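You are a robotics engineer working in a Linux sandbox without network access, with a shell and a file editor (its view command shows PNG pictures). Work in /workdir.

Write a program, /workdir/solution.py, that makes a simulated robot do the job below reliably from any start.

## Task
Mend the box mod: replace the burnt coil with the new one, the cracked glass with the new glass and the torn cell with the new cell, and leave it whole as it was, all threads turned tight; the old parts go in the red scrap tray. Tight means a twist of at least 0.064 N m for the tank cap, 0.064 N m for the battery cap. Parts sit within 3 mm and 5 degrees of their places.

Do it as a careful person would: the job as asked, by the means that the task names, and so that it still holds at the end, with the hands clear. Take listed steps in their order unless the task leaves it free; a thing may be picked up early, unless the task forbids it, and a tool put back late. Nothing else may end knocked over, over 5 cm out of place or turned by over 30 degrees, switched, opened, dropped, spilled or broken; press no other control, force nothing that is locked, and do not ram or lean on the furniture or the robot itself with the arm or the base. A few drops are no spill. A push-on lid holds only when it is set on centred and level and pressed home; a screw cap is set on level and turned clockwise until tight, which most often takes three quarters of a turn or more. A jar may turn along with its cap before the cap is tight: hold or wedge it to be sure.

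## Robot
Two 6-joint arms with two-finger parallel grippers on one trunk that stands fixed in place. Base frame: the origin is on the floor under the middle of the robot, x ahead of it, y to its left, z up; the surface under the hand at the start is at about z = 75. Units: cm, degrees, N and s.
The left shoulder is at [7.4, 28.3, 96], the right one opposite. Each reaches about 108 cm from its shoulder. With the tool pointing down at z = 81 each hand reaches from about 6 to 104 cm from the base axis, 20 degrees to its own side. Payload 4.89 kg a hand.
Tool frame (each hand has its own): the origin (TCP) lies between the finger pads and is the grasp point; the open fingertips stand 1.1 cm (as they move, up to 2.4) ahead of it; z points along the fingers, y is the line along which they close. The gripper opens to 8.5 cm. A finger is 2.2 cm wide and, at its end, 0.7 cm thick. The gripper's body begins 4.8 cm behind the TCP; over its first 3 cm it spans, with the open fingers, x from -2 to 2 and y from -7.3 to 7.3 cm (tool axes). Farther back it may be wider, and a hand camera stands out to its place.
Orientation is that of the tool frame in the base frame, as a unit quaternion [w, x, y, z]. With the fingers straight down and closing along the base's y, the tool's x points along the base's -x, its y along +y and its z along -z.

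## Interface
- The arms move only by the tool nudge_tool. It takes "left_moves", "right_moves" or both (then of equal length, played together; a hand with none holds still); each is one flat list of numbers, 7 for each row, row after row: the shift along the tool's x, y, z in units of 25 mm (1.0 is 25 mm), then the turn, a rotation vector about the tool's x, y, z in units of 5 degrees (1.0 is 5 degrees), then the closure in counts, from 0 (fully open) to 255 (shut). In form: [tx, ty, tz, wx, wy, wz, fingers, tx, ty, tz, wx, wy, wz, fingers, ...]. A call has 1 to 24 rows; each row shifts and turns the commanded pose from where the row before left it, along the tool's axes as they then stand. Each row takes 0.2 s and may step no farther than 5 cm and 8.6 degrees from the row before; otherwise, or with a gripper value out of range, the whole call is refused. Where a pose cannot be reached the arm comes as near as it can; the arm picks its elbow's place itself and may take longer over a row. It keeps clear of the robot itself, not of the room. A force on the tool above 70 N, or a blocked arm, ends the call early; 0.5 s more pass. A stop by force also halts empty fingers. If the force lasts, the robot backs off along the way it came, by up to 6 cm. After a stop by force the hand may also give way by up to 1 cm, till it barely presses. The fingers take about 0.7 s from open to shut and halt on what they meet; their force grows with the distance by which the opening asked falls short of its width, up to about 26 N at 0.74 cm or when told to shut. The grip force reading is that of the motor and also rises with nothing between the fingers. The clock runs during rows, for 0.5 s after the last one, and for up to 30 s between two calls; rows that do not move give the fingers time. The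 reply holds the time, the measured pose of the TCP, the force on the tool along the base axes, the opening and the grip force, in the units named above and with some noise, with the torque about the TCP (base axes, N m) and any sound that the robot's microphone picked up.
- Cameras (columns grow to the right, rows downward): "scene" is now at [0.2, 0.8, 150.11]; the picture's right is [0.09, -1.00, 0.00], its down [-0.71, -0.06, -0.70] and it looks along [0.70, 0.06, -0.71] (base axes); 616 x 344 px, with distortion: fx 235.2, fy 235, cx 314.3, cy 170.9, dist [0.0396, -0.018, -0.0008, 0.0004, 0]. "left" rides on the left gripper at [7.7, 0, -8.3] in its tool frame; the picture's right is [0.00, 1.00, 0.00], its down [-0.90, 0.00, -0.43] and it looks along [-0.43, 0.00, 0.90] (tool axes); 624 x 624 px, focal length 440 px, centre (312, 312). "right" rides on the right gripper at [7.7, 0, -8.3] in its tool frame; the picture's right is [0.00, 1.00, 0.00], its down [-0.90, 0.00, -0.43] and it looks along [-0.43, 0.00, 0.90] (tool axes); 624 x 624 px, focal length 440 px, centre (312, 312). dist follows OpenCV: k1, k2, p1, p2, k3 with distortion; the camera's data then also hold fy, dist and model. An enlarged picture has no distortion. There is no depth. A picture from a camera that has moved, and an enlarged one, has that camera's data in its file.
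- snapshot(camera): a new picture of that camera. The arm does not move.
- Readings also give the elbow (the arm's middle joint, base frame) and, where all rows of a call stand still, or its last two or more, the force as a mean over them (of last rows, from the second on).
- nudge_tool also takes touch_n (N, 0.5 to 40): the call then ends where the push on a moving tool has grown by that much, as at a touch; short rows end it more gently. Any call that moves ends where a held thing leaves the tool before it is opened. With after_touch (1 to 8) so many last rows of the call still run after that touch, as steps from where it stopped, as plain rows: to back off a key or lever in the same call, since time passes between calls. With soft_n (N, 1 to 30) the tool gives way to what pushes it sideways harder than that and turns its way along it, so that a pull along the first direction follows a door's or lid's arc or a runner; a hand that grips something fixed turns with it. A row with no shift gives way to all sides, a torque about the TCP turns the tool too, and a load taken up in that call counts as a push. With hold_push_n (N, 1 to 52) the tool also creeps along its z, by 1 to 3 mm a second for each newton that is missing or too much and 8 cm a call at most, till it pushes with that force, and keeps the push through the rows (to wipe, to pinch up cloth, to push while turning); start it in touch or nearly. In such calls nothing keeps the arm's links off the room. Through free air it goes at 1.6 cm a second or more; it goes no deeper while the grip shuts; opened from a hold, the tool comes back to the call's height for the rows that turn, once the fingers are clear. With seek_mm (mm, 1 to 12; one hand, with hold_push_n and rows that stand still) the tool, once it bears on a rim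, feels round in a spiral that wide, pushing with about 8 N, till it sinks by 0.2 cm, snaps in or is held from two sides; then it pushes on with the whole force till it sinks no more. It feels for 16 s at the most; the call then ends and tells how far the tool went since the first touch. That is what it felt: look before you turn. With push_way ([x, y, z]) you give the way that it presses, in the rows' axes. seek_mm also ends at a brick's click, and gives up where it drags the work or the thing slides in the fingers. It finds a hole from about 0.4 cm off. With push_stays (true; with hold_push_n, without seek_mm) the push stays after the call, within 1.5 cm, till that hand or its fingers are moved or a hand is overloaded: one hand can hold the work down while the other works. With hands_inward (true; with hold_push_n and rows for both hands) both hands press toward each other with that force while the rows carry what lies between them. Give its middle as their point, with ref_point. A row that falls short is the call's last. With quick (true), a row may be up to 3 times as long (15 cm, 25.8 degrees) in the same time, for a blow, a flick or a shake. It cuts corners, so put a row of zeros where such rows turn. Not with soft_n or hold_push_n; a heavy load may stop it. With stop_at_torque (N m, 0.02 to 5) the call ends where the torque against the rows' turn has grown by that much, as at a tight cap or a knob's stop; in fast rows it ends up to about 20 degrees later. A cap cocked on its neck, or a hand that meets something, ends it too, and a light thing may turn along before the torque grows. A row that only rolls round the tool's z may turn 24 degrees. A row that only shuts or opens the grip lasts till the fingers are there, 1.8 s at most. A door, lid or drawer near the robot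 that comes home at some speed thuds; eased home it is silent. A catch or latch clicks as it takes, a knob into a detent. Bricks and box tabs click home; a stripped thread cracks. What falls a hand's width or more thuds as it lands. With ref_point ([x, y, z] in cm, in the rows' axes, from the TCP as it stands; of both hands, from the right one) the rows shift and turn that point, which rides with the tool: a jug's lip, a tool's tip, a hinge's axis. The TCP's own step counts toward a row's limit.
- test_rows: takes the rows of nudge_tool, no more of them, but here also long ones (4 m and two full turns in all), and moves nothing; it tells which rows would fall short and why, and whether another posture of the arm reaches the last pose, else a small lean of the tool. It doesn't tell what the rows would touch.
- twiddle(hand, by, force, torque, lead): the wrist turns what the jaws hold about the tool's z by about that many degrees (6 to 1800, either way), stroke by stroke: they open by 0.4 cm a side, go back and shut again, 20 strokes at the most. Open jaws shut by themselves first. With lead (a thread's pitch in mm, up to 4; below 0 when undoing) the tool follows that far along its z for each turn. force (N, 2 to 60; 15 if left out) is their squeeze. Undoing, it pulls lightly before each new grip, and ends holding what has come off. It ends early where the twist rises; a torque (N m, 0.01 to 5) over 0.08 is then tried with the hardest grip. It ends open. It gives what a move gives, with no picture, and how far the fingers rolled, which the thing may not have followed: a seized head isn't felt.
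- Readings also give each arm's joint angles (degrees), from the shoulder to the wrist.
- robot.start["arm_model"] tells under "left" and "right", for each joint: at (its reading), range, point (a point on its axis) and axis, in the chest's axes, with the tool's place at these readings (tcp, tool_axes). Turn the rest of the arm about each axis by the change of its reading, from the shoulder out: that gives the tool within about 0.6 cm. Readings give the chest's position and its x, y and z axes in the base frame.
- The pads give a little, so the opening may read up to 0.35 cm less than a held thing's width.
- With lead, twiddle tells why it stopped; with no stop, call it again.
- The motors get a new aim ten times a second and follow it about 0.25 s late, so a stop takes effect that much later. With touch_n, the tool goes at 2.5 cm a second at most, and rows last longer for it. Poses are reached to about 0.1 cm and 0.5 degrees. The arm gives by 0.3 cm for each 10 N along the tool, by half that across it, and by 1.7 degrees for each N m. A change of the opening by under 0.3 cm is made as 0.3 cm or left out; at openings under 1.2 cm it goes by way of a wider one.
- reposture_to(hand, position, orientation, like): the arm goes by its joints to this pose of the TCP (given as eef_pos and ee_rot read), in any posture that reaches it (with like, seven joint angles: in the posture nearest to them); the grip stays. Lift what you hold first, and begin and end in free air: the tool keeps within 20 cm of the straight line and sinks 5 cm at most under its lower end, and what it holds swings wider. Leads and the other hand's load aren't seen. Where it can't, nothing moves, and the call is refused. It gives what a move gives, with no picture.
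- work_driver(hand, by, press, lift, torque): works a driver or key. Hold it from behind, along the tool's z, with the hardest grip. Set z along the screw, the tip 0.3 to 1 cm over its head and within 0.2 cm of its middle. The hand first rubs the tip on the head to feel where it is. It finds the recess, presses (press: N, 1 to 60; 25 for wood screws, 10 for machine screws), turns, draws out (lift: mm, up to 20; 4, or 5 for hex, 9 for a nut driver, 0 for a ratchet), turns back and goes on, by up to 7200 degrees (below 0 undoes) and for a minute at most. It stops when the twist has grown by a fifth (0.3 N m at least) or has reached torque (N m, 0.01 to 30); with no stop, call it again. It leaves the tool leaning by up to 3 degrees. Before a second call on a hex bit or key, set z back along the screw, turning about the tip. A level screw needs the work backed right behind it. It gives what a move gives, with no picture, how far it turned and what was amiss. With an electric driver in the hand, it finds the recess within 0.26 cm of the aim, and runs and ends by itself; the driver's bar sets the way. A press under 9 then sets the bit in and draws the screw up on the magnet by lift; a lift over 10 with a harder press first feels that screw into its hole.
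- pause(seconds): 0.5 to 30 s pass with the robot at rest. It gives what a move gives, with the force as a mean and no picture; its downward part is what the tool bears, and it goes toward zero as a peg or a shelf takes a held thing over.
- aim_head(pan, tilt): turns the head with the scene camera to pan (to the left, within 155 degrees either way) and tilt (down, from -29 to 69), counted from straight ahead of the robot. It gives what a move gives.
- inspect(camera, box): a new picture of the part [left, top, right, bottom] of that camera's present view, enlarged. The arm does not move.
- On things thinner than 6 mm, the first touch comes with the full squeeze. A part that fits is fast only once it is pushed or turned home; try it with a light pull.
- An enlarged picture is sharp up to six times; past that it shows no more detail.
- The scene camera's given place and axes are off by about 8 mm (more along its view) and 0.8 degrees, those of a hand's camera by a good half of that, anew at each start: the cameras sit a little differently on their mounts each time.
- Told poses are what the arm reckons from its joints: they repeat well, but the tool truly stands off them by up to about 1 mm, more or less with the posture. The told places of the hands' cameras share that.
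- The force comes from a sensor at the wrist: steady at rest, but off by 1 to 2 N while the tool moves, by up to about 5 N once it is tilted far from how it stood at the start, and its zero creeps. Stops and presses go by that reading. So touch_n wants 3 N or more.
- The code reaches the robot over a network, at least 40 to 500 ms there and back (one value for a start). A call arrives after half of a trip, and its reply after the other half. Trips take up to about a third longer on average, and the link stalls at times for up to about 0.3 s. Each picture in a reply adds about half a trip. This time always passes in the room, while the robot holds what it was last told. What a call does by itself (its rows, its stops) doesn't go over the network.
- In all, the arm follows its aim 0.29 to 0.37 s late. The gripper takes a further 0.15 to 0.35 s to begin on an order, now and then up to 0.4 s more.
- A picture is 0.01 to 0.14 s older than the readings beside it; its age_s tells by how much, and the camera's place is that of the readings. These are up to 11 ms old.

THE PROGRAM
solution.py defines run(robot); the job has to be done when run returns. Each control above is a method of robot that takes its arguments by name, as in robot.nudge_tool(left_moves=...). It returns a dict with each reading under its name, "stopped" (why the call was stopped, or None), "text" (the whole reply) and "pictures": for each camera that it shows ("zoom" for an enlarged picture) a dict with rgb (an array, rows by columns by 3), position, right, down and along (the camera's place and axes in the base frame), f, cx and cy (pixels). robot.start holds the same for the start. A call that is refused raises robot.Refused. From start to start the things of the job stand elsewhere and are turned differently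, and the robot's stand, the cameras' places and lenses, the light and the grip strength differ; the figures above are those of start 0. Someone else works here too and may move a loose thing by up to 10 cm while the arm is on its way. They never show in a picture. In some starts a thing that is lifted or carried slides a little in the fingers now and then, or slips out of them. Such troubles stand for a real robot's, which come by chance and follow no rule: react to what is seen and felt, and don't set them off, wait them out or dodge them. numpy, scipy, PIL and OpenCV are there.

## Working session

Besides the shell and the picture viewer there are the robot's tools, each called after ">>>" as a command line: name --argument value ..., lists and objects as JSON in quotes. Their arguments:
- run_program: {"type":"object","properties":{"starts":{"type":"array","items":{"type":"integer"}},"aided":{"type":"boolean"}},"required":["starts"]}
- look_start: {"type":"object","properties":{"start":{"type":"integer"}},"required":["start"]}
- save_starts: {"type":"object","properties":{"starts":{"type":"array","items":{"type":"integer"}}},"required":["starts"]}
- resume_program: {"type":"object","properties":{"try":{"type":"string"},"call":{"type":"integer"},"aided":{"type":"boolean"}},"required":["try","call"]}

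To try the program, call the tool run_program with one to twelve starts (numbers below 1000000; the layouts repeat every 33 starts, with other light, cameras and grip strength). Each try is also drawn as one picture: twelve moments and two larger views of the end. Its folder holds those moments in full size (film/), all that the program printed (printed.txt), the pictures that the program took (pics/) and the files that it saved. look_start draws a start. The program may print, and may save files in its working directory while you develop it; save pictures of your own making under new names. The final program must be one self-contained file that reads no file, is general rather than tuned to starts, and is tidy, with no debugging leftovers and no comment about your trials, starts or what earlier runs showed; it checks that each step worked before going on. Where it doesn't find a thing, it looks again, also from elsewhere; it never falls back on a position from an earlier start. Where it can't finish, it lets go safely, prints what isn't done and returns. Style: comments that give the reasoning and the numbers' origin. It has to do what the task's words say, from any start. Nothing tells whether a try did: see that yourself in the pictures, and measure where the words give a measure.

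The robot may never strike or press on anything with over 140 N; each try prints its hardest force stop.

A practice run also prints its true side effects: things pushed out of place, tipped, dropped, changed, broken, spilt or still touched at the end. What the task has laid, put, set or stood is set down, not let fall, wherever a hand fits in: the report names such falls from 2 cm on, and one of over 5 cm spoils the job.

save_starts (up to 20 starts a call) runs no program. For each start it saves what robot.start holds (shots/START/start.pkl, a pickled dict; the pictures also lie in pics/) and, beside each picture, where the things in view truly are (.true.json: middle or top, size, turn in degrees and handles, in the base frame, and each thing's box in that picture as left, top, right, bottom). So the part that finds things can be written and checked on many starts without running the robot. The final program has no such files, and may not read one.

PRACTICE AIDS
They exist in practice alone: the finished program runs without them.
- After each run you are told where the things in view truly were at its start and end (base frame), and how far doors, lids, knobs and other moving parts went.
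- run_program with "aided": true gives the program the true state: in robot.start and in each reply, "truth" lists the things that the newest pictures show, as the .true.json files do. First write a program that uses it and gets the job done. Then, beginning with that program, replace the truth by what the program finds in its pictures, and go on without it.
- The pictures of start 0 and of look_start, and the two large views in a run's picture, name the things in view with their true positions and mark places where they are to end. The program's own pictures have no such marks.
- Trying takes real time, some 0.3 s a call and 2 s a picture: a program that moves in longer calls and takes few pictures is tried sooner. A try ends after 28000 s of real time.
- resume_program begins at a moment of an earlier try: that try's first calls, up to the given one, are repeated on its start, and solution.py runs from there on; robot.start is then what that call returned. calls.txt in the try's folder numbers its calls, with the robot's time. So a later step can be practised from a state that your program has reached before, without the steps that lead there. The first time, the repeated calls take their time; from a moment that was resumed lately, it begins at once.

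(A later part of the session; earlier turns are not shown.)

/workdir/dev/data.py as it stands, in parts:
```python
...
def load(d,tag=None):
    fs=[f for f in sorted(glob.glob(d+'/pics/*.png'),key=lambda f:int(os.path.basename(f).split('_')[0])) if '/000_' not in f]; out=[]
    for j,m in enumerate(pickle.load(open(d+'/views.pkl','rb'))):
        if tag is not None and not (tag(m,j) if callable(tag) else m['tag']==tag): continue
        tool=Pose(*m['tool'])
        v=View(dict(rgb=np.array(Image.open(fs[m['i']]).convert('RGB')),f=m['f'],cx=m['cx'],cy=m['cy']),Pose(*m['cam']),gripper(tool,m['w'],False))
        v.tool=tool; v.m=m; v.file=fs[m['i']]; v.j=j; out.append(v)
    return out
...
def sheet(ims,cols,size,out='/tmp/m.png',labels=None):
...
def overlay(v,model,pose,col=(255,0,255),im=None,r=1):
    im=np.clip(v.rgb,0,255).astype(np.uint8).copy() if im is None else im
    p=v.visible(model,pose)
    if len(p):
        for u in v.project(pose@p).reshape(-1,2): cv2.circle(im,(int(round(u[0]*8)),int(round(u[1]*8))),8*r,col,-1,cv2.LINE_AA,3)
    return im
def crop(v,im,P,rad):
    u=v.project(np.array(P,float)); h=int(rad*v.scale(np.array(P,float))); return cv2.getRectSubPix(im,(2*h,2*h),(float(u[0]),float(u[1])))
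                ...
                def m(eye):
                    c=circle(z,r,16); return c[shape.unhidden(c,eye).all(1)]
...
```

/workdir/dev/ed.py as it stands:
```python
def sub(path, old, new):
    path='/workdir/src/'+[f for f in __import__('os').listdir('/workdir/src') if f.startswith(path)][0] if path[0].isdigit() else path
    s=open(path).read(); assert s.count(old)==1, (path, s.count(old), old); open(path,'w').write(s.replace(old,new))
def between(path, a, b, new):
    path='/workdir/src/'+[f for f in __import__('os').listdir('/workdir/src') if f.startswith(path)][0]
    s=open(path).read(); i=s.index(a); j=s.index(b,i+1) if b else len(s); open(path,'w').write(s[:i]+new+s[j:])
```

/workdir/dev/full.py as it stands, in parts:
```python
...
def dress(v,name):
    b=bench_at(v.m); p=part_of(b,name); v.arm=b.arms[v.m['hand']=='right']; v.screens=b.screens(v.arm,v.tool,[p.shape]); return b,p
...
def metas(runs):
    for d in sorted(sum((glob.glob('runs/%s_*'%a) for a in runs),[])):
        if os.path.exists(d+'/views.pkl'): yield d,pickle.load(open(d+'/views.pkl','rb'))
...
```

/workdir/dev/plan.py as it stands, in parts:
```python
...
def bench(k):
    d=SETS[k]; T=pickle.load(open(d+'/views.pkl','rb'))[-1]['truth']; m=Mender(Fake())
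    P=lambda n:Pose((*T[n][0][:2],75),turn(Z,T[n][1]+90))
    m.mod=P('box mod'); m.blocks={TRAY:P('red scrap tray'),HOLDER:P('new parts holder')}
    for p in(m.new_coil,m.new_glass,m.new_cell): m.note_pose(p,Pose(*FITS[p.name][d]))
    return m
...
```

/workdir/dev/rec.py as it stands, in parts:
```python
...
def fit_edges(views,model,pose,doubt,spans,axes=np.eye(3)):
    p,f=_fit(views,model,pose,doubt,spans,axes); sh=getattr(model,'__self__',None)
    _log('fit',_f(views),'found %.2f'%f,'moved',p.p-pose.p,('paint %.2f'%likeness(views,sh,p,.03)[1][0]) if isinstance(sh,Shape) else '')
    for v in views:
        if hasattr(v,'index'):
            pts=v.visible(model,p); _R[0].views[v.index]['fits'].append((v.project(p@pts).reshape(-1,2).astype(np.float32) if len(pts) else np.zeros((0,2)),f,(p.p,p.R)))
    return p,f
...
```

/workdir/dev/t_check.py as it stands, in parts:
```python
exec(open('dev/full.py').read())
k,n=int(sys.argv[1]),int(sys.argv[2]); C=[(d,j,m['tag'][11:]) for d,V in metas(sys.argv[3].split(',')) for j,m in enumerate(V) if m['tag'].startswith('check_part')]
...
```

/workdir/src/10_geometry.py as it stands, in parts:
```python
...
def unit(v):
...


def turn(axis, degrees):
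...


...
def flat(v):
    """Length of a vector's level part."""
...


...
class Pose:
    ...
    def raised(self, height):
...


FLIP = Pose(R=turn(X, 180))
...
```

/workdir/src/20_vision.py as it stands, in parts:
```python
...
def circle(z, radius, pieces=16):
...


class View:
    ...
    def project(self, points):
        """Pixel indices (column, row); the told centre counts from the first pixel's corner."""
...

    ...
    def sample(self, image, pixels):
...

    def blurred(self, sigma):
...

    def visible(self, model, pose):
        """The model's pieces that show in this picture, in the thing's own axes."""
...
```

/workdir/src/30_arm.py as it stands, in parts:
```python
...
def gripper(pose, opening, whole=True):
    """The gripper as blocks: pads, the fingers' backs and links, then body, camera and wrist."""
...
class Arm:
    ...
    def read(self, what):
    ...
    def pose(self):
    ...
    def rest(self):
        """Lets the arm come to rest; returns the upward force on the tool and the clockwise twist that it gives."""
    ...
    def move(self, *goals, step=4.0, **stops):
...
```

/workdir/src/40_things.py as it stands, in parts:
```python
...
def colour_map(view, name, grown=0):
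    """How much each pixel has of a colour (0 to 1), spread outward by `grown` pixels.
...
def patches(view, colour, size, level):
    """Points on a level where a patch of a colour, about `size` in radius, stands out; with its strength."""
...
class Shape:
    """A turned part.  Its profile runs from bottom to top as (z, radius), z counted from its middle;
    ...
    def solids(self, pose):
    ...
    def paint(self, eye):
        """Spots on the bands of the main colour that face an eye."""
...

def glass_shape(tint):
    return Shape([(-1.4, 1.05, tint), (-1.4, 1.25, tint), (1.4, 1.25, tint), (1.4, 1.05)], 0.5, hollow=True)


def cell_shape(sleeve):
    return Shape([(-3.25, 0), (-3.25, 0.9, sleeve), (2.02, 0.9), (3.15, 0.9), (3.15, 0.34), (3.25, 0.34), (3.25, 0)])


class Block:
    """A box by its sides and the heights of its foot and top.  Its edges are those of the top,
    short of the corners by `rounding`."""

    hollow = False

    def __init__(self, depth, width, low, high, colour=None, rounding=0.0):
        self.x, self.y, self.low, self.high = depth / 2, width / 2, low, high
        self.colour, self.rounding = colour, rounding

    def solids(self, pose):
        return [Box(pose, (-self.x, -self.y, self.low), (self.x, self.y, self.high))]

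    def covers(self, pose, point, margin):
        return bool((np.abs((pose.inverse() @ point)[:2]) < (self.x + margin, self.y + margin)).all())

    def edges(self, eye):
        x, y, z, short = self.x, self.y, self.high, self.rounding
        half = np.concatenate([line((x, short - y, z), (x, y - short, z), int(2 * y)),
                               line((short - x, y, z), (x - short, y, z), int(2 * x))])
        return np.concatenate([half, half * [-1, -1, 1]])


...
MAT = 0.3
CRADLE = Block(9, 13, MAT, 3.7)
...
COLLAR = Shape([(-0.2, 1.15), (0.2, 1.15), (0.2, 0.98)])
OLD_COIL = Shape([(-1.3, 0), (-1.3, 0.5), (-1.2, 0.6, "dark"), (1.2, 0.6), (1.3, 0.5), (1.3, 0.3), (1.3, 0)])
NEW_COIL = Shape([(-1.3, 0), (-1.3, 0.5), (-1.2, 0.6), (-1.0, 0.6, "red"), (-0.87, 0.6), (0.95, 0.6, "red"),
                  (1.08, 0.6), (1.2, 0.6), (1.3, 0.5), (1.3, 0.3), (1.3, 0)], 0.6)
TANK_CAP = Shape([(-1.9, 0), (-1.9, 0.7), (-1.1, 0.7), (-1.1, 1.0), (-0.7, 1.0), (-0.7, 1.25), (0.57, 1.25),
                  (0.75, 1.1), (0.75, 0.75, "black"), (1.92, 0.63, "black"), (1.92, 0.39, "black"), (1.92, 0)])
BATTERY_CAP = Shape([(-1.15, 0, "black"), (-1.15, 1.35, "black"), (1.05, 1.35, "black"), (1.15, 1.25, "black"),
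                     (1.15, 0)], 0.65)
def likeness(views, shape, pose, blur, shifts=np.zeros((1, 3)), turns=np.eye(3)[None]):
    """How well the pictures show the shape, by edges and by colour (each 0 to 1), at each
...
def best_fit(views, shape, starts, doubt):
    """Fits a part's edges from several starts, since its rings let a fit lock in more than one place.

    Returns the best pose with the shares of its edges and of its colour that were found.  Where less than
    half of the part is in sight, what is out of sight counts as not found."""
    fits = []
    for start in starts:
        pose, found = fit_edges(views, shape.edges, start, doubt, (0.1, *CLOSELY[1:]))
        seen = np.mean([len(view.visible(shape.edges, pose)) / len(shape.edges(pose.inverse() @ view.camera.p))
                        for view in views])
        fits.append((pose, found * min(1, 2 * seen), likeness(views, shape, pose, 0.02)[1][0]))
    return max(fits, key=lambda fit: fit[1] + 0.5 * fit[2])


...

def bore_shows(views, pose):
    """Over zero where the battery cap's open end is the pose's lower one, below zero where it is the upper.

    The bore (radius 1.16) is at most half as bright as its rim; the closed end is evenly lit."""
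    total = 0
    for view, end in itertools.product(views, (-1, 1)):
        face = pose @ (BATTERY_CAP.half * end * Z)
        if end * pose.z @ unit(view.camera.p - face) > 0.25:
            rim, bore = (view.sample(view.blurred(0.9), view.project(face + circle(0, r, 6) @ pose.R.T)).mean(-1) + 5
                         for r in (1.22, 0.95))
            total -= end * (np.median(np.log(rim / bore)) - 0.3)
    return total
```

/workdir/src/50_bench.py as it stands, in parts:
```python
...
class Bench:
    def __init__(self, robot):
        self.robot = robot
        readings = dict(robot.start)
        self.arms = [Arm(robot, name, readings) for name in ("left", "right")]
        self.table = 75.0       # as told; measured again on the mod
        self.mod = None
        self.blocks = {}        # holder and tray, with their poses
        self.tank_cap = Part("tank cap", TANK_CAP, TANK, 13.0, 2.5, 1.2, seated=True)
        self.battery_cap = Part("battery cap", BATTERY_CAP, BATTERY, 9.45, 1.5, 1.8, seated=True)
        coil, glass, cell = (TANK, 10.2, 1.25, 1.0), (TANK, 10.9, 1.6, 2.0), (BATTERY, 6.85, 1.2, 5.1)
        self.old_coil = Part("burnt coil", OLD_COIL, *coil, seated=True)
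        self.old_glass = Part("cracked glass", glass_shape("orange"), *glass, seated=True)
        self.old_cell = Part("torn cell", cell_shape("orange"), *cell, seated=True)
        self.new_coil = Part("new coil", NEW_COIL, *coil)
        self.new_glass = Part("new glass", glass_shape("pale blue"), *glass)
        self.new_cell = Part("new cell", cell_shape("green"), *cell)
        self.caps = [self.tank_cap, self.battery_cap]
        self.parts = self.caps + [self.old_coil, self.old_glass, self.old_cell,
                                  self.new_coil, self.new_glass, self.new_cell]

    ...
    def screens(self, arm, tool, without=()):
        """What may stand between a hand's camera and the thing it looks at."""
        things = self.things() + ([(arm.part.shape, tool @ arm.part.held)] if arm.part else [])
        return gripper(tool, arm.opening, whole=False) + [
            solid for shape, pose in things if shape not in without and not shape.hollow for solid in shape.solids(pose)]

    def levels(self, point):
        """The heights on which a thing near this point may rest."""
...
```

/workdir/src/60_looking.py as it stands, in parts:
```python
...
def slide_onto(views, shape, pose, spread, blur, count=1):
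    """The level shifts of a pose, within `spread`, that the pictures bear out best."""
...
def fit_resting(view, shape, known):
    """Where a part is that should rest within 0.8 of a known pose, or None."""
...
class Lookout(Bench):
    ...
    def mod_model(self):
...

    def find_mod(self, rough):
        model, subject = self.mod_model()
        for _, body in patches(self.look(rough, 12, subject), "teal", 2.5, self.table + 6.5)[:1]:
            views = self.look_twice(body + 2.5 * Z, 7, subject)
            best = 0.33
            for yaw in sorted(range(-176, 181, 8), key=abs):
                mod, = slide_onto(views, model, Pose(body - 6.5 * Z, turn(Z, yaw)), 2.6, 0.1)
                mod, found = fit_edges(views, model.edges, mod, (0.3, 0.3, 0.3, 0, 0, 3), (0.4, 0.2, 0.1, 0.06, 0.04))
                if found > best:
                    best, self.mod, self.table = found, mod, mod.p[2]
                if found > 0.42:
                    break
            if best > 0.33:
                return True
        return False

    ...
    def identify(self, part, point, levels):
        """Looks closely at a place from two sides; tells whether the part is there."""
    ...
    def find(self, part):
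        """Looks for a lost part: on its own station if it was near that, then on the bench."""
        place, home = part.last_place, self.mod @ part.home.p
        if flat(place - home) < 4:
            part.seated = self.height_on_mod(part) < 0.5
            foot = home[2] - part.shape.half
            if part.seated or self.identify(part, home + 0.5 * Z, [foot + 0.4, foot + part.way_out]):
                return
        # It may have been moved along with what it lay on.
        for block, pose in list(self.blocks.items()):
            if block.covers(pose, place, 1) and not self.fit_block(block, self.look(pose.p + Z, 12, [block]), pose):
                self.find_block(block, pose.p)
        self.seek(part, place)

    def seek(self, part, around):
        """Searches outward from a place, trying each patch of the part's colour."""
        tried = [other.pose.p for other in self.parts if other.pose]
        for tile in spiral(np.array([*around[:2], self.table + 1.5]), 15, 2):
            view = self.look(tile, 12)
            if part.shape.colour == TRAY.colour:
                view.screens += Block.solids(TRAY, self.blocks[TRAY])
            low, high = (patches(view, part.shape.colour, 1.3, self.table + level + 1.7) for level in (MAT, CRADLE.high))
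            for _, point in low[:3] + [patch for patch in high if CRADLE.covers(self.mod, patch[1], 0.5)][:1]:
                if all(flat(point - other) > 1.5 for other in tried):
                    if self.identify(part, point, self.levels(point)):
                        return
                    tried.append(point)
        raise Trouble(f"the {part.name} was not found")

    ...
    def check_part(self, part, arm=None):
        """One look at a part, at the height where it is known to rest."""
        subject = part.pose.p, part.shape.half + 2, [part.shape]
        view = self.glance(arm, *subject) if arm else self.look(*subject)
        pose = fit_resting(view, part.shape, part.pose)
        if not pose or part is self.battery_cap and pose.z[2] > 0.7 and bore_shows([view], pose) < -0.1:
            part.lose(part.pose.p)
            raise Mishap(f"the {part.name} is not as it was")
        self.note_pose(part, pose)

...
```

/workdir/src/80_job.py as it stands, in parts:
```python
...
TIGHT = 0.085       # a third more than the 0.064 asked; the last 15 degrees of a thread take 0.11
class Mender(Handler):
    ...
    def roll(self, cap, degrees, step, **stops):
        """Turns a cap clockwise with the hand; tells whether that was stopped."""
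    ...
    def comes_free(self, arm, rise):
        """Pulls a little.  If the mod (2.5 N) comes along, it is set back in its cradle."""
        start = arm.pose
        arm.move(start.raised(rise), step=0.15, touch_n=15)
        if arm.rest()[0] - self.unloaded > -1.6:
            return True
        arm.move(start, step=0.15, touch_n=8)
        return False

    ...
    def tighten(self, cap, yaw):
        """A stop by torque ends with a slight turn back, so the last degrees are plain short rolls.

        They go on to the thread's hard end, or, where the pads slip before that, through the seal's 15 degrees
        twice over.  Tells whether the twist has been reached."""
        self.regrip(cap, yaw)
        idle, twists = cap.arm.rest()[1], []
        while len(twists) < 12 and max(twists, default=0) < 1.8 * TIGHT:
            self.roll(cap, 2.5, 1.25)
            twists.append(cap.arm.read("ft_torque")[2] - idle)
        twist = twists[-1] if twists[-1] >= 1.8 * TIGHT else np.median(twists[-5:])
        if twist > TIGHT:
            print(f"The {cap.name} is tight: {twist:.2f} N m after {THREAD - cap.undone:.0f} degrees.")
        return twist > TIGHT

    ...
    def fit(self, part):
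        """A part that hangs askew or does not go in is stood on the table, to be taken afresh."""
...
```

```bash
cd /workdir && export OMP_NUM_THREADS=1 OPENBLAS_NUM_THREADS=1; cat > /tmp/e.py <<'E'
exec(open('dev/ed.py').read())
sub('40','likeness(views, shape, pose, 0.02)[1][0]))\n    return max(fits, key=lambda fit: fit[1] + 0.5 * fit[2])','likeness(views, shape, pose, 0.06)[1][0]))\n    return max(fits, key=lambda fit: fit[1] + 0.3 * fit[2])')
sub('50','''        return gripper(tool, arm.opening, whole=False) + [
            solid for shape, pose in things if shape not in without and not shape.hollow for solid in shape.solids(pose)]
''','''        return gripper(tool, arm.opening, whole=False) + [
            solid for shape, pose in things if shape not in without for solid in shape.solids(pose)]
''')
sub('60','''        """Looks for a lost part: on its own station if it was near that, then on the bench."""''','''        """Looks for a lost part: on its own station if it was near that, where it last rested, then all round."""''')
sub('60','''                return
        # It may have been moved along''','''                return
        if place[2] < self.levels(place)[-1] + 2 * part.shape.half and self.identify(part, place, self.levels(place)):
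            return
        # It may have been moved along''')
sub('60','''            low, high = (patches(view, part.shape.colour, 1.3, self.table + level + 1.7) for level in (MAT, CRADLE.high))
            for _, point in low[:3] + [patch for patch in high if CRADLE.covers(self.mod, patch[1], 0.5)][:1]:
                if all(flat(point - other) > 1.5 for other in tried):
                    if self.identify(part, point, self.levels(point)):
                        return
                    tried.append(point)
''','''            low, high = ([point for _, point in patches(view, part.shape.colour, 1.3, self.table + level + 1.7)[:8]
                          if all(flat(point - other) > 1.5 for other in tried)] for level in (MAT, CRADLE.high))
            for point in low[:1] + [point for point in high if CRADLE.covers(self.mod, point, 0.5)][:1] + low[1:3]:
                if self.identify(part, point, self.levels(point)):
                    return
                tried.append(point)
''')
sub('60','''                mod, = slide_onto(views, model, Pose(body - 6.5 * Z, turn(Z, yaw)), 2.6, 0.1)
                mod, found = fit_edges(views, model.edges, mod, (0.3, 0.3, 0.3, 0, 0, 3), (0.4, 0.2, 0.1, 0.06, 0.04))
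''','''                mod, = slide_onto(views, model, Pose((*body[:2], self.table), turn(Z, yaw)), 2.6, 0.1)
                mod, found = fit_edges(views, model.edges, mod, doubt, (0.4, 0.2, 0.1, 0.06, 0.04))
''')
sub('60','''    def find_mod(self, rough):
        model, subject = self.mod_model()
''','''    def find_mod(self, rough):
        """The first fit of the mod also gives the table's height."""
        model, subject = self.mod_model()
        doubt = 0.3, 0.3, 0 if self.mod else 0.3, 0, 0, 3
''')
sub('80','''        start = arm.pose
        arm.move(start.raised(rise), step=0.15, touch_n=15)
        if arm.rest()[0] - self.unloaded > -1.6:
''','''        start, arm.heard = arm.pose, ""
        arm.move(start.raised(rise), step=0.15, touch_n=15)
        if arm.rest()[0] - self.unloaded > -1.6 or "pop" in arm.heard:
''')
sub('80','''        """Pulls a little.  If the mod (2.5 N) comes along, it is set back in its cradle."""''','''        """Pulls a little; a coil pops out.  If the mod (2.5 N) comes along, it is set back in its cradle."""''')
sub('80','''        while len(twists) < 12 and max(twists, default=0) < 1.8 * TIGHT:
            self.roll(cap, 2.5, 1.25)''','''        while len(twists) < 20 and max(twists, default=0) < 1.8 * TIGHT:
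            self.roll(cap, 1.5, 0.75)''')
sub('80','np.median(twists[-5:])','np.median(twists[-8:])')
E
python3 /tmp/e.py; (timeout 500 python3 dev/t_check.py 0 2 028,029,030 > /tmp/c0.txt 2>&1 &); timeout 500 python3 dev/t_check.py 1 2 028,029,030 > /tmp/c1.txt 2>&1; sleep 3; cat /tmp/c?.txt | wc -l;  cat /tmp/c?.txt | awk '$5<4 && ($10<0.52 || $12>0.27 || $14>0.25 || $14<-0.25 || ($11<0.2 && $10<0.75))'; for p in burnt_coil cracked_glass torn_cell tank_cap battery_cap new_coil new_glass new_cell; do echo -n "$p: "; cat /tmp/c?.txt | awk -v p=$p '$3==p && $12<1 {print $10}' | sort -n | head -8 | tr '\n' ' '; echo; done
```

```text
417
029_start11 70 battery_cap prior 0.09 old 0.32 0.19 new 0.38 0.85 9.00 dz 9.00 0.5
029_start14 37 new_glass prior 0.08 old 0.89 0.28 new 0.89 0.93 0.28 dz 0.07 0.4
030_start14 33 new_glass prior 0.09 old 0.47 0.12 new 0.87 0.93 0.29 dz 0.01 0.4
030_start14 62 torn_cell prior 0.27 old 0.71 0.29 new 0.68 0.79 1.01 dz -0.01 0.2
030_start14 66 new_cell prior 0.10 old 0.23 0.12 new 0.81 0.86 0.33 dz 0.12 0.3
029_start18 28 new_coil prior 0.25 old 0.44 0.41 new 0.55 0.00 9.00 dz 9.00 0.3
030_start14 65 torn_cell prior 0.72 old 0.38 0.73 new 0.65 0.68 0.32 dz 0.05 0.2
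030_start14 84 torn_cell prior 1.18 old 0.51 1.21 new 0.54 0.76 1.25 dz 0.22 0.2
030_start41 93 torn_cell prior 1.13 old 0.65 1.13 new 0.66 0.76 1.13 dz -0.07 0.2
burnt_coil: 0.64 0.64 0.69 0.69 0.69 0.70 0.70 0.71 
cracked_glass: 0.74 0.74 0.76 0.78 0.79 0.80 0.80 0.81 
torn_cell: 0.56 0.56 0.58 0.58 0.58 0.59 0.59 0.60 
tank_cap: 0.54 0.54 0.56 0.58 0.58 0.58 0.58 0.58 
battery_cap: 0.75 0.76 0.78 0.82 0.83 0.83 0.85 0.85 
new_coil: 0.69 0.69 0.75 0.76 0.77 0.78 0.78 0.78 
new_glass: 0.65 0.67 0.69 0.74 0.75 0.76 0.76 0.77 
new_cell: 0.67 0.69 0.70 0.73 0.73 0.73 0.73 0.74 
```

```bash
cd /workdir && export OMP_NUM_THREADS=1 OPENBLAS_NUM_THREADS=1; cat > /tmp/a.py <<'E'
exec(open('dev/full.py').read())
ims=[]
for d,j in(('030_start14',62),('030_start14',84),('030_start41',93),('030_start14',66)):
    v,=load('runs/'+d,lambda m,i:i==j); name=v.m['tag'][11:]; b,p=dress(v,name); t=v.m['truth'][name]
    q=fit_resting(v,p.shape,p.pose); print(q.p,q.z,t); ims.append(overlay(v,p.shape.edges,q))
sheet(ims,4,400)
E
timeout 100 python3 /tmp/a.py
```

```text
[ 85.56 -21.71  78.09] [-0.01 -0.74 -0.67] ([85.5, -20.7, 78.1], 42.0, 48)
[ 92.83 -28.33  76.82] [ 1.   -0.01 -0.03] ([91.6, -28.1, 76.6], 89.0, 90)
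[ 89.63 -13.06  76.53] [ 0.86  0.52 -0.02] ([88.7, -13.7, 76.6], 121.0, 90)
[79.91  7.14 78.32] [-0. -0.  1.] ([79.7, 7.4, 78.2], 80.0, 0)
```

View /tmp/m.png

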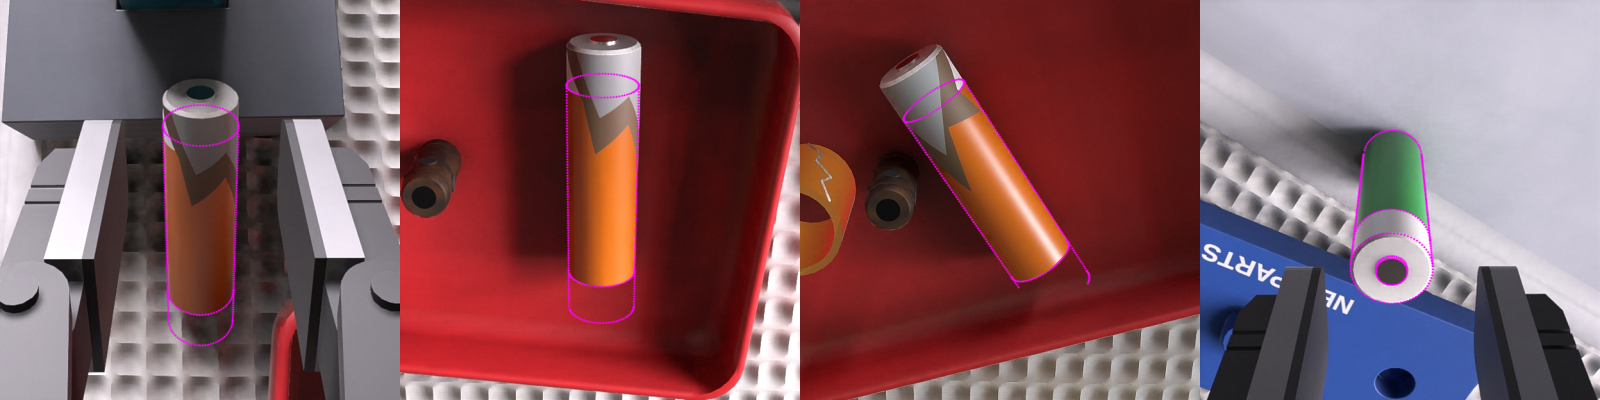

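```bash
cd /workdir && export OMP_NUM_THREADS=1 OPENBLAS_NUM_THREADS=1; cat > /tmp/a.py <<'E'
exec(open('dev/full.py').read())
ims=[];labs=[]
for name in('new coil','new cell'):
    c=[]
    for d,V in metas(['028','029','030']):
        for j,m in enumerate(V):
            if m['tag'] in('identify '+name,'check_part '+name) and m['fits']:
                f=max(m['fits'],key=lambda f:f[1]); P=Pose(*f[2]); t=m['truth'][name]
                if f[1]>.6 and np.linalg.norm(P.p-t[0])<.3 and m['tag'][0]=='c': c.append((P.z@unit(m['cam'][0]-P.p),d,j,P))
    c.sort(key=lambda x:x[0])
    for s,d,j,P in c[:3]+c[-2:]:
        v,=load(d,lambda m,i:i==j); ims.append(crop(v,v.rgb,P.p,2 if 'coil' in name else 4)); labs.append('%s %d %.2f'%(d[5:],j,s))
sheet(ims,5,300,labels=labs)
E
timeout 100 python3 /tmp/a.py
```

```text
(no output)
```

View /tmp/m.png

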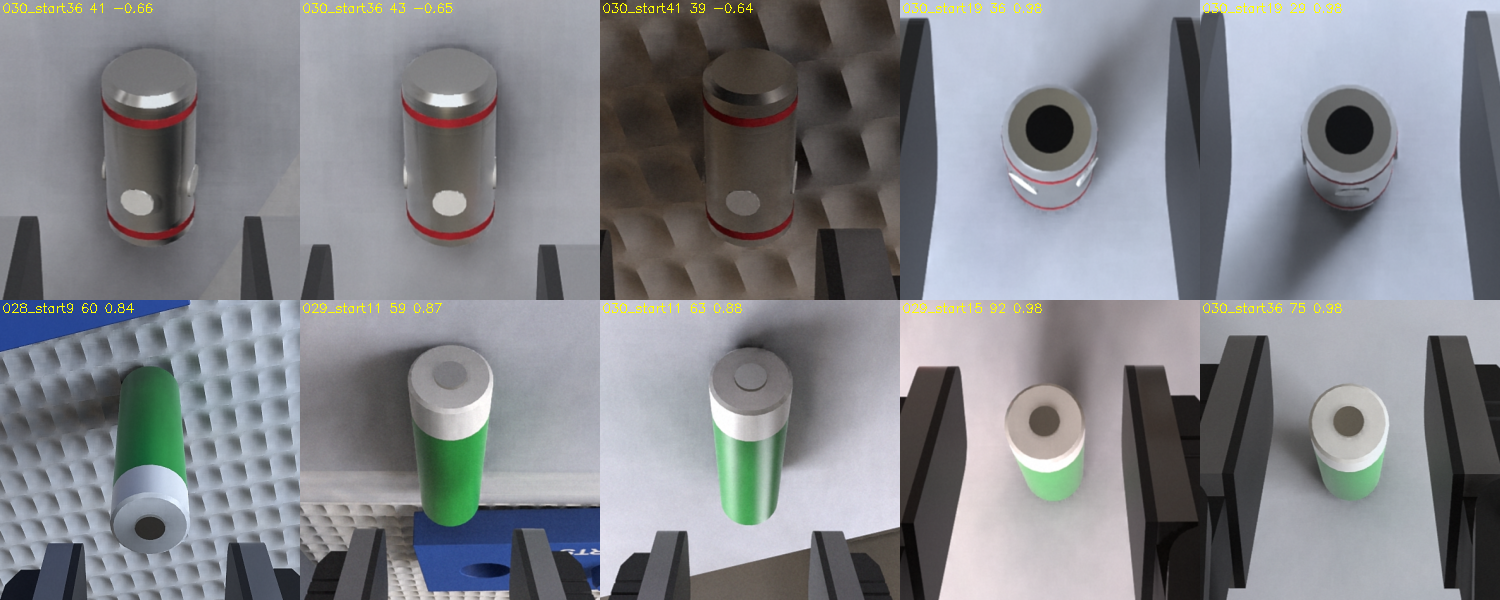

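```bash
cd /workdir && export OMP_NUM_THREADS=1 OPENBLAS_NUM_THREADS=1; cat > /tmp/e.py <<'E'
exec(open('dev/ed.py').read())
between('40','def cell_shape(','class Block:','')
sub('40','''TANK_CAP = Shape(''','''OLD_CELL = Shape([(-3.25, 0), (-3.25, 0.9, "orange"), (3.15, 0.9), (3.15, 0.34), (3.25, 0.34), (3.25, 0)])
NEW_CELL = Shape([(-3.25, 0), (-3.25, 0.9, "green"), (2.02, 0.9), (3.15, 0.9), (3.15, 0.34), (3.25, 0.34), (3.25, 0)])
TANK_CAP = Shape(''')
sub('40','''(1.3, 0.5), (1.3, 0.3), (1.3, 0)])
NEW_COIL''','''(1.3, 0.5), (1.3, 0.3), (1.3, 0)], 0.55)
NEW_COIL''')
between('40','def glass_shape(','class Block:','')
sub('40','''OLD_CELL = Shape(''','''OLD_GLASS, NEW_GLASS = (Shape([(-1.4, 1.05, tint), (-1.4, 1.25, tint), (1.4, 1.25, tint), (1.4, 1.05)], 0.5, hollow=True)
                        for tint in ("orange", "pale blue"))
OLD_CELL = Shape(''')
sub('50','glass_shape("orange")','OLD_GLASS'); sub('50','glass_shape("pale blue")','NEW_GLASS')
sub('50','cell_shape("orange")','OLD_CELL'); sub('50','cell_shape("green")','NEW_CELL')
between('40','def bore_shows(',None,'''def bore_shows(views, pose, half=BATTERY_CAP.half, radii=(1.22, 0.95)):
    """Over zero where a part's open end is the pose's lower one, below zero where it is the upper.

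    radii: of a ring on the rim and of one in the bore, which is at most half as bright; a closed end is evenly lit."""
    total = 0
    for view, end in itertools.product(views, (-1, 1)):
        face = pose @ (half * end * Z)
        if end * pose.z @ unit(view.camera.p - face) > 0.25:
            rim, bore = (view.sample(view.blurred(0.9), view.project(face + circle(0, r, 6) @ pose.R.T)).mean(-1) + 5
                         for r in radii)
            total -= end * (np.median(np.log(rim / bore)) - 0.3)
    return total


def upside_down(view, shape, pose):
    """Whether a standing part shows the wrong end: the cap its bore, the coil none, the cell its sleeve."""
    if shape is NEW_CELL:
        collar = view.visible(lambda eye: shape.paint(eye)[:, None], pose @ FLIP)[:, 0] * (1, -1, -1)
        collar = view.project(pose @ collar[collar[:, 2] > 2.4])
        return len(collar) and view.sample(colour_map(view, shape.colour), collar).mean() > 0.5
    return (shape is BATTERY_CAP and bore_shows([view], pose) < -0.1
            or shape is NEW_COIL and bore_shows([view], pose @ FLIP, shape.half, (0.42, 0.18)) < 0)
''')
sub('60','if not pose or part is self.battery_cap and pose.z[2] > 0.7 and bore_shows([view], pose) < -0.1:','if not pose or pose.z[2] > 0.7 and upside_down(view, part.shape, pose):')
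E
python3 /tmp/e.py; cat > /tmp/a.py <<'E'
exec(open('dev/full.py').read())
R={'new coil':[],'new cell':[]}
for d,V in metas(['028','029','030']):
    js=[j for j,m in enumerate(V) if m['tag'] in('check_part new coil','check_part new cell') and m['parts'][m['tag'][11:]][1][1][2,2]>.7]
    for v in load(d,lambda m,i:i in js):
        name=v.m['tag'][11:]; b,p=dress(v,name); shape=p.shape; pose=fit_resting(v,shape,p.pose)
        if not pose: continue
        if 'coil' in name: R[name].append(bore_shows([v],pose@FLIP,1.3,(.42,.18)))
        else:
            collar = v.visible(lambda eye: shape.paint(eye)[:, None], pose @ FLIP)[:, 0] * (1, -1, -1)
            collar = v.project(pose @ collar[collar[:, 2] > 2.4]); R[name].append((v.sample(colour_map(v, shape.colour), collar).mean() if len(collar) else -1,len(collar)))
        assert not upside_down(v,shape,pose)
print(np.sort(R['new coil'])); print(np.array(sorted(R['new cell'])).T)
E
timeout 300 python3 /tmp/a.py
```

```text
[0.65 0.73 1.01 1.01 1.07 1.07 1.1  1.11 1.13 1.13 1.14 1.15 1.15 1.15 1.15 1.16 1.17 1.21 1.21 1.22 1.22 1.23 1.23 1.24 1.25 1.25 1.28 1.28 1.3  1.3  1.33 1.33 1.34 1.34 1.4  1.41 1.43 1.48 1.49
 1.51 1.51 1.52 1.56 1.58 1.59]
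[[-1. -1. -1. -1. -1.  0.  0.  0.  0.  0.  0.  0.  0.  0.  0.  0.  0.  0.  0.  0.  0.  0.  0.  0.  0.  0.  0.  0.  0.  0.  0.  0.  0.  0.  0.  0.  0.  0.  0.]
 [ 0.  0.  0.  0.  0. 10. 12. 12. 12. 12. 12. 12. 12. 12. 12. 12. 12. 12. 13. 13. 13. 13. 14. 14. 14. 14. 14. 14. 14. 14. 14. 14. 14. 14. 14. 14. 14. 14. 14.]]
```

```bash
cd /workdir && cat build.sh && wc -l src/*.py && cat src/00_head.py src/10_geometry.py src/20_vision.py
```

```text
#!/bin/bash
# ./build.sh -> final program; ./build.sh dev -> with the recorder
cd /workdir; cat src/*.py > solution.py; [ "$1" = dev ] && cat dev/rec.py >> solution.py
python3 -m py_compile solution.py && wc -l solution.py
    7 src/00_head.py
  160 src/10_geometry.py
  129 src/20_vision.py
  185 src/30_arm.py
  268 src/40_things.py
  139 src/50_bench.py
  297 src/60_looking.py
  240 src/70_handling.py
  253 src/80_job.py
 1678 total
"""Mends the box mod: a new coil, glass and cell, both caps tight, the old parts in the scrap tray.

The head camera gives the rough layout; all else is measured by fitting outlines of the parts to
enlarged pictures of the hand cameras.  Parts that lie, or that one arm can't carry all the way,
are stood up or handed over on the bare table in front of the mod.  Units: cm, degrees, N, N m.
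"""

import itertools

import cv2
import numpy as np
from scipy.spatial.transform import Rotation

X, Y, Z = np.eye(3)


class Trouble(Exception):
    """A step that could not be done; its text says which."""


class Mishap(Trouble):
    """Something is not as it was last seen; the step is tried again from a new look."""


# ---------------------------------------------------------------- geometry

def unit(v):
    return v / np.maximum(np.linalg.norm(v, axis=-1, keepdims=True), 1e-9)


def turn(axis, degrees):
    return Rotation.from_rotvec(np.radians(degrees) * np.asarray(axis, float)).as_matrix()


def heading(degrees):
    return turn(Z, degrees) @ X


def bearing(v):
    return np.degrees(np.arctan2(v[1], v[0]))


def angle_between(a, b):
    return np.degrees(np.arccos(np.clip(unit(a) @ unit(b), -1, 1)))


def wrap(degrees):
    return (degrees + 180) % 360 - 180


def swing(a, b):
    """Rotation vector, in degrees, of the shortest turn from direction a to direction b."""
    return unit(np.cross(a, b)) * angle_between(a, b)


def flat(v):
    """Length of a vector's level part."""
    return np.hypot(v[0], v[1])


def grid(*axes):
    return np.array(list(itertools.product(*axes)), float)


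def downward(yaw, lean=0.0):
    """Fingers down, the camera looking along `yaw`; a positive lean lifts the camera's side."""
    return turn(Z, yaw) @ np.diag([-1.0, 1.0, -1.0]) @ turn(Y, lean)


class Pose:
    def __init__(self, p=(0, 0, 0), R=np.eye(3)):
        self.p, self.R = np.array(p, float), np.array(R, float)
        self.x, self.y, self.z = self.R.T

    def __matmul__(self, other):
        if isinstance(other, Pose):
            return Pose(self @ other.p, self.R @ other.R)
        return np.asarray(other) @ self.R.T + self.p

    def inverse(self):
        return Pose(-self.R.T @ self.p, self.R.T)

    def shifted(self, d):
        return Pose(self.p + d, self.R)

    def raised(self, height):
        return self.shifted(height * Z)


FLIP = Pose(R=turn(X, 180))
SKIN = 0.012        # rays pass this deep through a solid, so that it doesn't hide its own surface


class Box:
    """A block between two corners, given in the axes of `pose`."""

    def __init__(self, pose, low, high):
        self.pose = pose @ Pose(np.add(low, high) / 2)
        self.half = np.abs(np.subtract(high, low)) / 2

    def excess(self, local):
        return np.abs(local) - self.half

    def distance(self, points):
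        """Distance from the surface, below zero inside."""
        q = self.excess((points - self.pose.p) @ self.pose.R)
        return np.linalg.norm(np.maximum(q, 0), axis=-1) + np.minimum(q.max(-1), 0)

    def slabs(self, start, way):
        way = np.where(np.abs(way) < 1e-9, 1e-9, way)
        reach = (self.half - SKIN) / np.abs(way)
        return -start / way - reach, -start / way + reach

    def passage(self, start, way):
        """The multiples of `way` at which rays (in the solid's own axes) go in and come out."""
        near, far = self.slabs(start, way)
        return near.max(-1), far.min(-1)

    def points(self, spacing):
        local = grid(*(np.linspace(-h, h, int(2 * h / spacing) + 2) for h in self.half))
        return self.pose @ local[(np.abs(local) > self.half - 1e-6).any(1)]


class Drum(Box):
    """A cylinder along the z of `pose`."""

    def __init__(self, pose, low, high, radius):
        super().__init__(pose, (-radius, -radius, low), (radius, radius, high))

    def excess(self, local):
        across = np.hypot(local[..., 0], local[..., 1])
        return np.stack([across, np.abs(local[..., 2])], -1) - self.half[1:]

    def passage(self, start, way):
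        near, far = self.slabs(start, way)
        pairs = (way, way), (start, way), (start, start)
        ww, sw, ss = (u[..., 0] * v[..., 0] + u[..., 1] * v[..., 1] for u, v in pairs)
        ww = np.maximum(ww, 1e-12)
        chord = np.sqrt(np.maximum(sw ** 2 - ww * (ss - (self.half[0] - SKIN) ** 2), 0))
        return np.maximum(near[..., 2], (-sw - chord) / ww), np.minimum(far[..., 2], (-sw + chord) / ww)

    def points(self, spacing):
        ends = self.half[2]
        rows = grid(np.radians(np.arange(0, 360, 30)), np.linspace(-ends, ends, int(2 * ends / spacing) + 2))
        return self.pose @ np.c_[self.half[0] * np.cos(rows[:, 0]), self.half[0] * np.sin(rows[:, 0]), rows[:, 1]]


def hull(solids):
    """Points all over some solids, closer together on the small ones."""
    return np.concatenate([solid.points(0.75 if solid.half.max() < 3.5 else 1.5) for solid in solids])


def clearance(points, solids, enough=10):
    """The least distance between points and solids, up to `enough`."""
    for solid in solids:
        near = np.linalg.norm(points - solid.pose.p, axis=-1) < np.linalg.norm(solid.half) + enough
        enough = solid.distance(points[near]).min(initial=enough)
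    return enough


def hidden(points, eye, solids):
    """Which points the solids hide from an eye."""
    result = np.zeros(points.shape[:-1], bool)
    for solid in solids:
        near, far = solid.passage((points - solid.pose.p) @ solid.pose.R, (eye - points) @ solid.pose.R)
        result |= np.maximum(near, 0) < np.minimum(far, 1)
    return result


# ---------------------------------------------------------------- pictures and edge fitting
# A model is a function of the eye's place (in the thing's own axes) that returns the edges seen
# from there as short pieces, an array [piece, point, xyz].  Contrast is averaged along each piece
# before it is judged, so a true edge stands out from the mat's waffle whatever its sign.

PIECE = 5
CLOSELY = 0.08, 0.05, 0.04, 0.03        # spans for the last fit of a thing already known to a millimetre


def line(a, b, pieces):
    t = np.linspace(0, 1, pieces * PIECE).reshape(pieces, PIECE, 1)
    return np.array(a) * (1 - t) + np.array(b) * t


def circle(z, radius, pieces=16):
    a = np.linspace(0, 2 * np.pi, pieces * PIECE, endpoint=False).reshape(pieces, PIECE)
    return np.stack([radius * np.cos(a), radius * np.sin(a), np.full_like(a, z)], -1)


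class View:
    """An undistorted picture with its camera's pose and the solids that stand in its way."""

    def __init__(self, picture, camera, screens=()):
        self.rgb = np.asarray(picture["rgb"], np.float32)
        self.f, self.centre = picture["f"], np.array([picture["cx"], picture["cy"]])
        self.size = np.array(self.rgb.shape[1::-1])
        self.camera, self.screens = camera, list(screens)
        self.cache = {}

    def project(self, points):
        """Pixel indices (column, row); the told centre counts from the first pixel's corner."""
        q = (points - self.camera.p) @ self.camera.R
        return self.centre - 0.5 + self.f * q[..., :2] / np.maximum(q[..., 2:], 1e-3)

    def on_level(self, pixels, z):
        """Where the rays through these pixels meet the level z."""
        q = (np.asarray(pixels) + 0.5 - self.centre) / self.f
        way = np.concatenate([q, np.ones_like(q[..., :1])], -1) @ self.camera.R.T
        return self.camera.p + way * (z - self.camera.p[2]) / np.minimum(way[..., 2:], -1e-3)

    def scale(self, point):
        """Pixels to the centimetre at a point."""
        return self.f / ((point - self.camera.p) @ self.camera.z)

    def inside(self, pixels, margin=2):
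        return ((pixels > margin) & (pixels < self.size - 1 - margin)).all(-1)

    def sample(self, image, pixels):
        count = pixels[..., 0].size
        rows = np.resize(pixels.astype(np.float32), (count // 1024 + 1, 1024, 2))    # remap limits its sides
        values = cv2.remap(image, rows, None, cv2.INTER_LINEAR, borderMode=cv2.BORDER_REPLICATE)
        return values.reshape(rows.shape[0] * 1024, -1)[:count].reshape(*pixels.shape[:-1], -1)

    def blurred(self, sigma):
        if sigma not in self.cache:
            self.cache[sigma] = cv2.GaussianBlur(self.rgb, (0, 0), sigma)
        return self.cache[sigma]

    def visible(self, model, pose):
        """The model's pieces that show in this picture, in the thing's own axes."""
        pieces = model(pose.inverse() @ self.camera.p)
        points = pose @ pieces
        shown = self.inside(self.project(points)) & ~hidden(points, self.camera.p, self.screens)
        return pieces[shown.all(1)]

    def normals(self, pixels):
        along = unit(np.gradient(pixels, axis=-2))
        return np.stack([-along[..., 1], along[..., 0]], -1)

    def contrast(self, points, blur):
        """How clearly each piece lies on an edge (0 to 1), for a blur in pixels."""
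        blur = max(1, round(blur))
        pixels = self.project(points)
        across, image = self.normals(pixels) * blur, self.blurred(blur)
        step = (self.sample(image, pixels + across) - self.sample(image, pixels - across)).mean(-2)
        return np.tanh(np.linalg.norm(step, axis=-1) / 30)

    def nearest_edges(self, points, span):
        """For each piece the offset in pixels to the best edge within span, and its weight."""
        pixels = self.project(points)
        offsets = np.arange(-span - 1, span + 1.1, 0.5)
        lanes = pixels[:, :, None] + self.normals(pixels)[:, :, None] * offsets[:, None]
        profile = self.sample(self.blurred(0.9), lanes).mean(1)
        slope, offsets = np.linalg.norm(profile[:, 2:] - profile[:, :-2], axis=-1), offsets[1:-1]
        before, here, after = slope[:, :-2], slope[:, 1:-1], slope[:, 2:]
        peaks = np.where((here >= before) & (here > after), here, 0)
        best = np.arange(len(slope)), np.argmax(np.sqrt(peaks) * np.exp(-(offsets[1:-1] / span) ** 2), 1)
        bend = np.minimum(before + after - 2 * here, -1e-6)
        exact = offsets[1:-1] + 0.25 * np.clip((before - after) / bend, -1, 1)
        return exact[best], np.tanh(peaks[best] / 5)


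def nudged(pose, step, axes):
    """A pose after a shift (cm) and a turn about its origin (degrees), both along `axes`."""
    return Pose(pose.p + axes @ step[:3], turn(axes @ step[3:], 1) @ pose.R)


def fit_edges(views, model, pose, doubt, spans, axes=np.eye(3)):
    """Draws a model onto the pictures' edges by robust least squares.

    doubt: how far the pose may be off in each of the six ways of nudged(); 0 holds that way.
    spans: how far (cm) edges are sought in each round.
    Returns the pose and the share of the model's pieces that have found an edge."""
    doubt, state, found = np.array(doubt, float), np.zeros(6), 0.0
    for span in spans:
        now = nudged(pose, state * doubt, axes)
        slopes, gaps, weights = [], [], []
        for view in views:
            pieces = view.visible(model, now)
            if not len(pieces):
                continue
            scale, pixels = view.scale(now.p), view.project(now @ pieces)
            gap, weight = view.nearest_edges(now @ pieces, max(2, round(span * scale)))
            moved = [view.project(nudged(now, 0.01 * way, axes) @ pieces) - pixels for way in np.diag(doubt)]
            slopes.append((np.array(moved) * view.normals(pixels)).sum(-1).mean(-1).T / (0.01 * scale))
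            gaps.append(gap / scale)
            weights.append(weight)
        if not gaps:
            break
        slopes, gaps, weights = np.vstack(slopes), np.hstack(gaps), np.hstack(weights)
        noise, step = span / 3, np.zeros(6)
        for _ in range(6):
            trust = weights / (noise ** 2 + (gaps - slopes @ step) ** 2)
            step = np.linalg.solve((slopes.T * trust) @ slopes + np.eye(6), slopes.T @ (trust * gaps) - state)
        state += step
        found = float(np.mean(weights * (np.abs(gaps - slopes @ step) < span * 0.6)))
    return nudged(pose, state * doubt, axes), found
```

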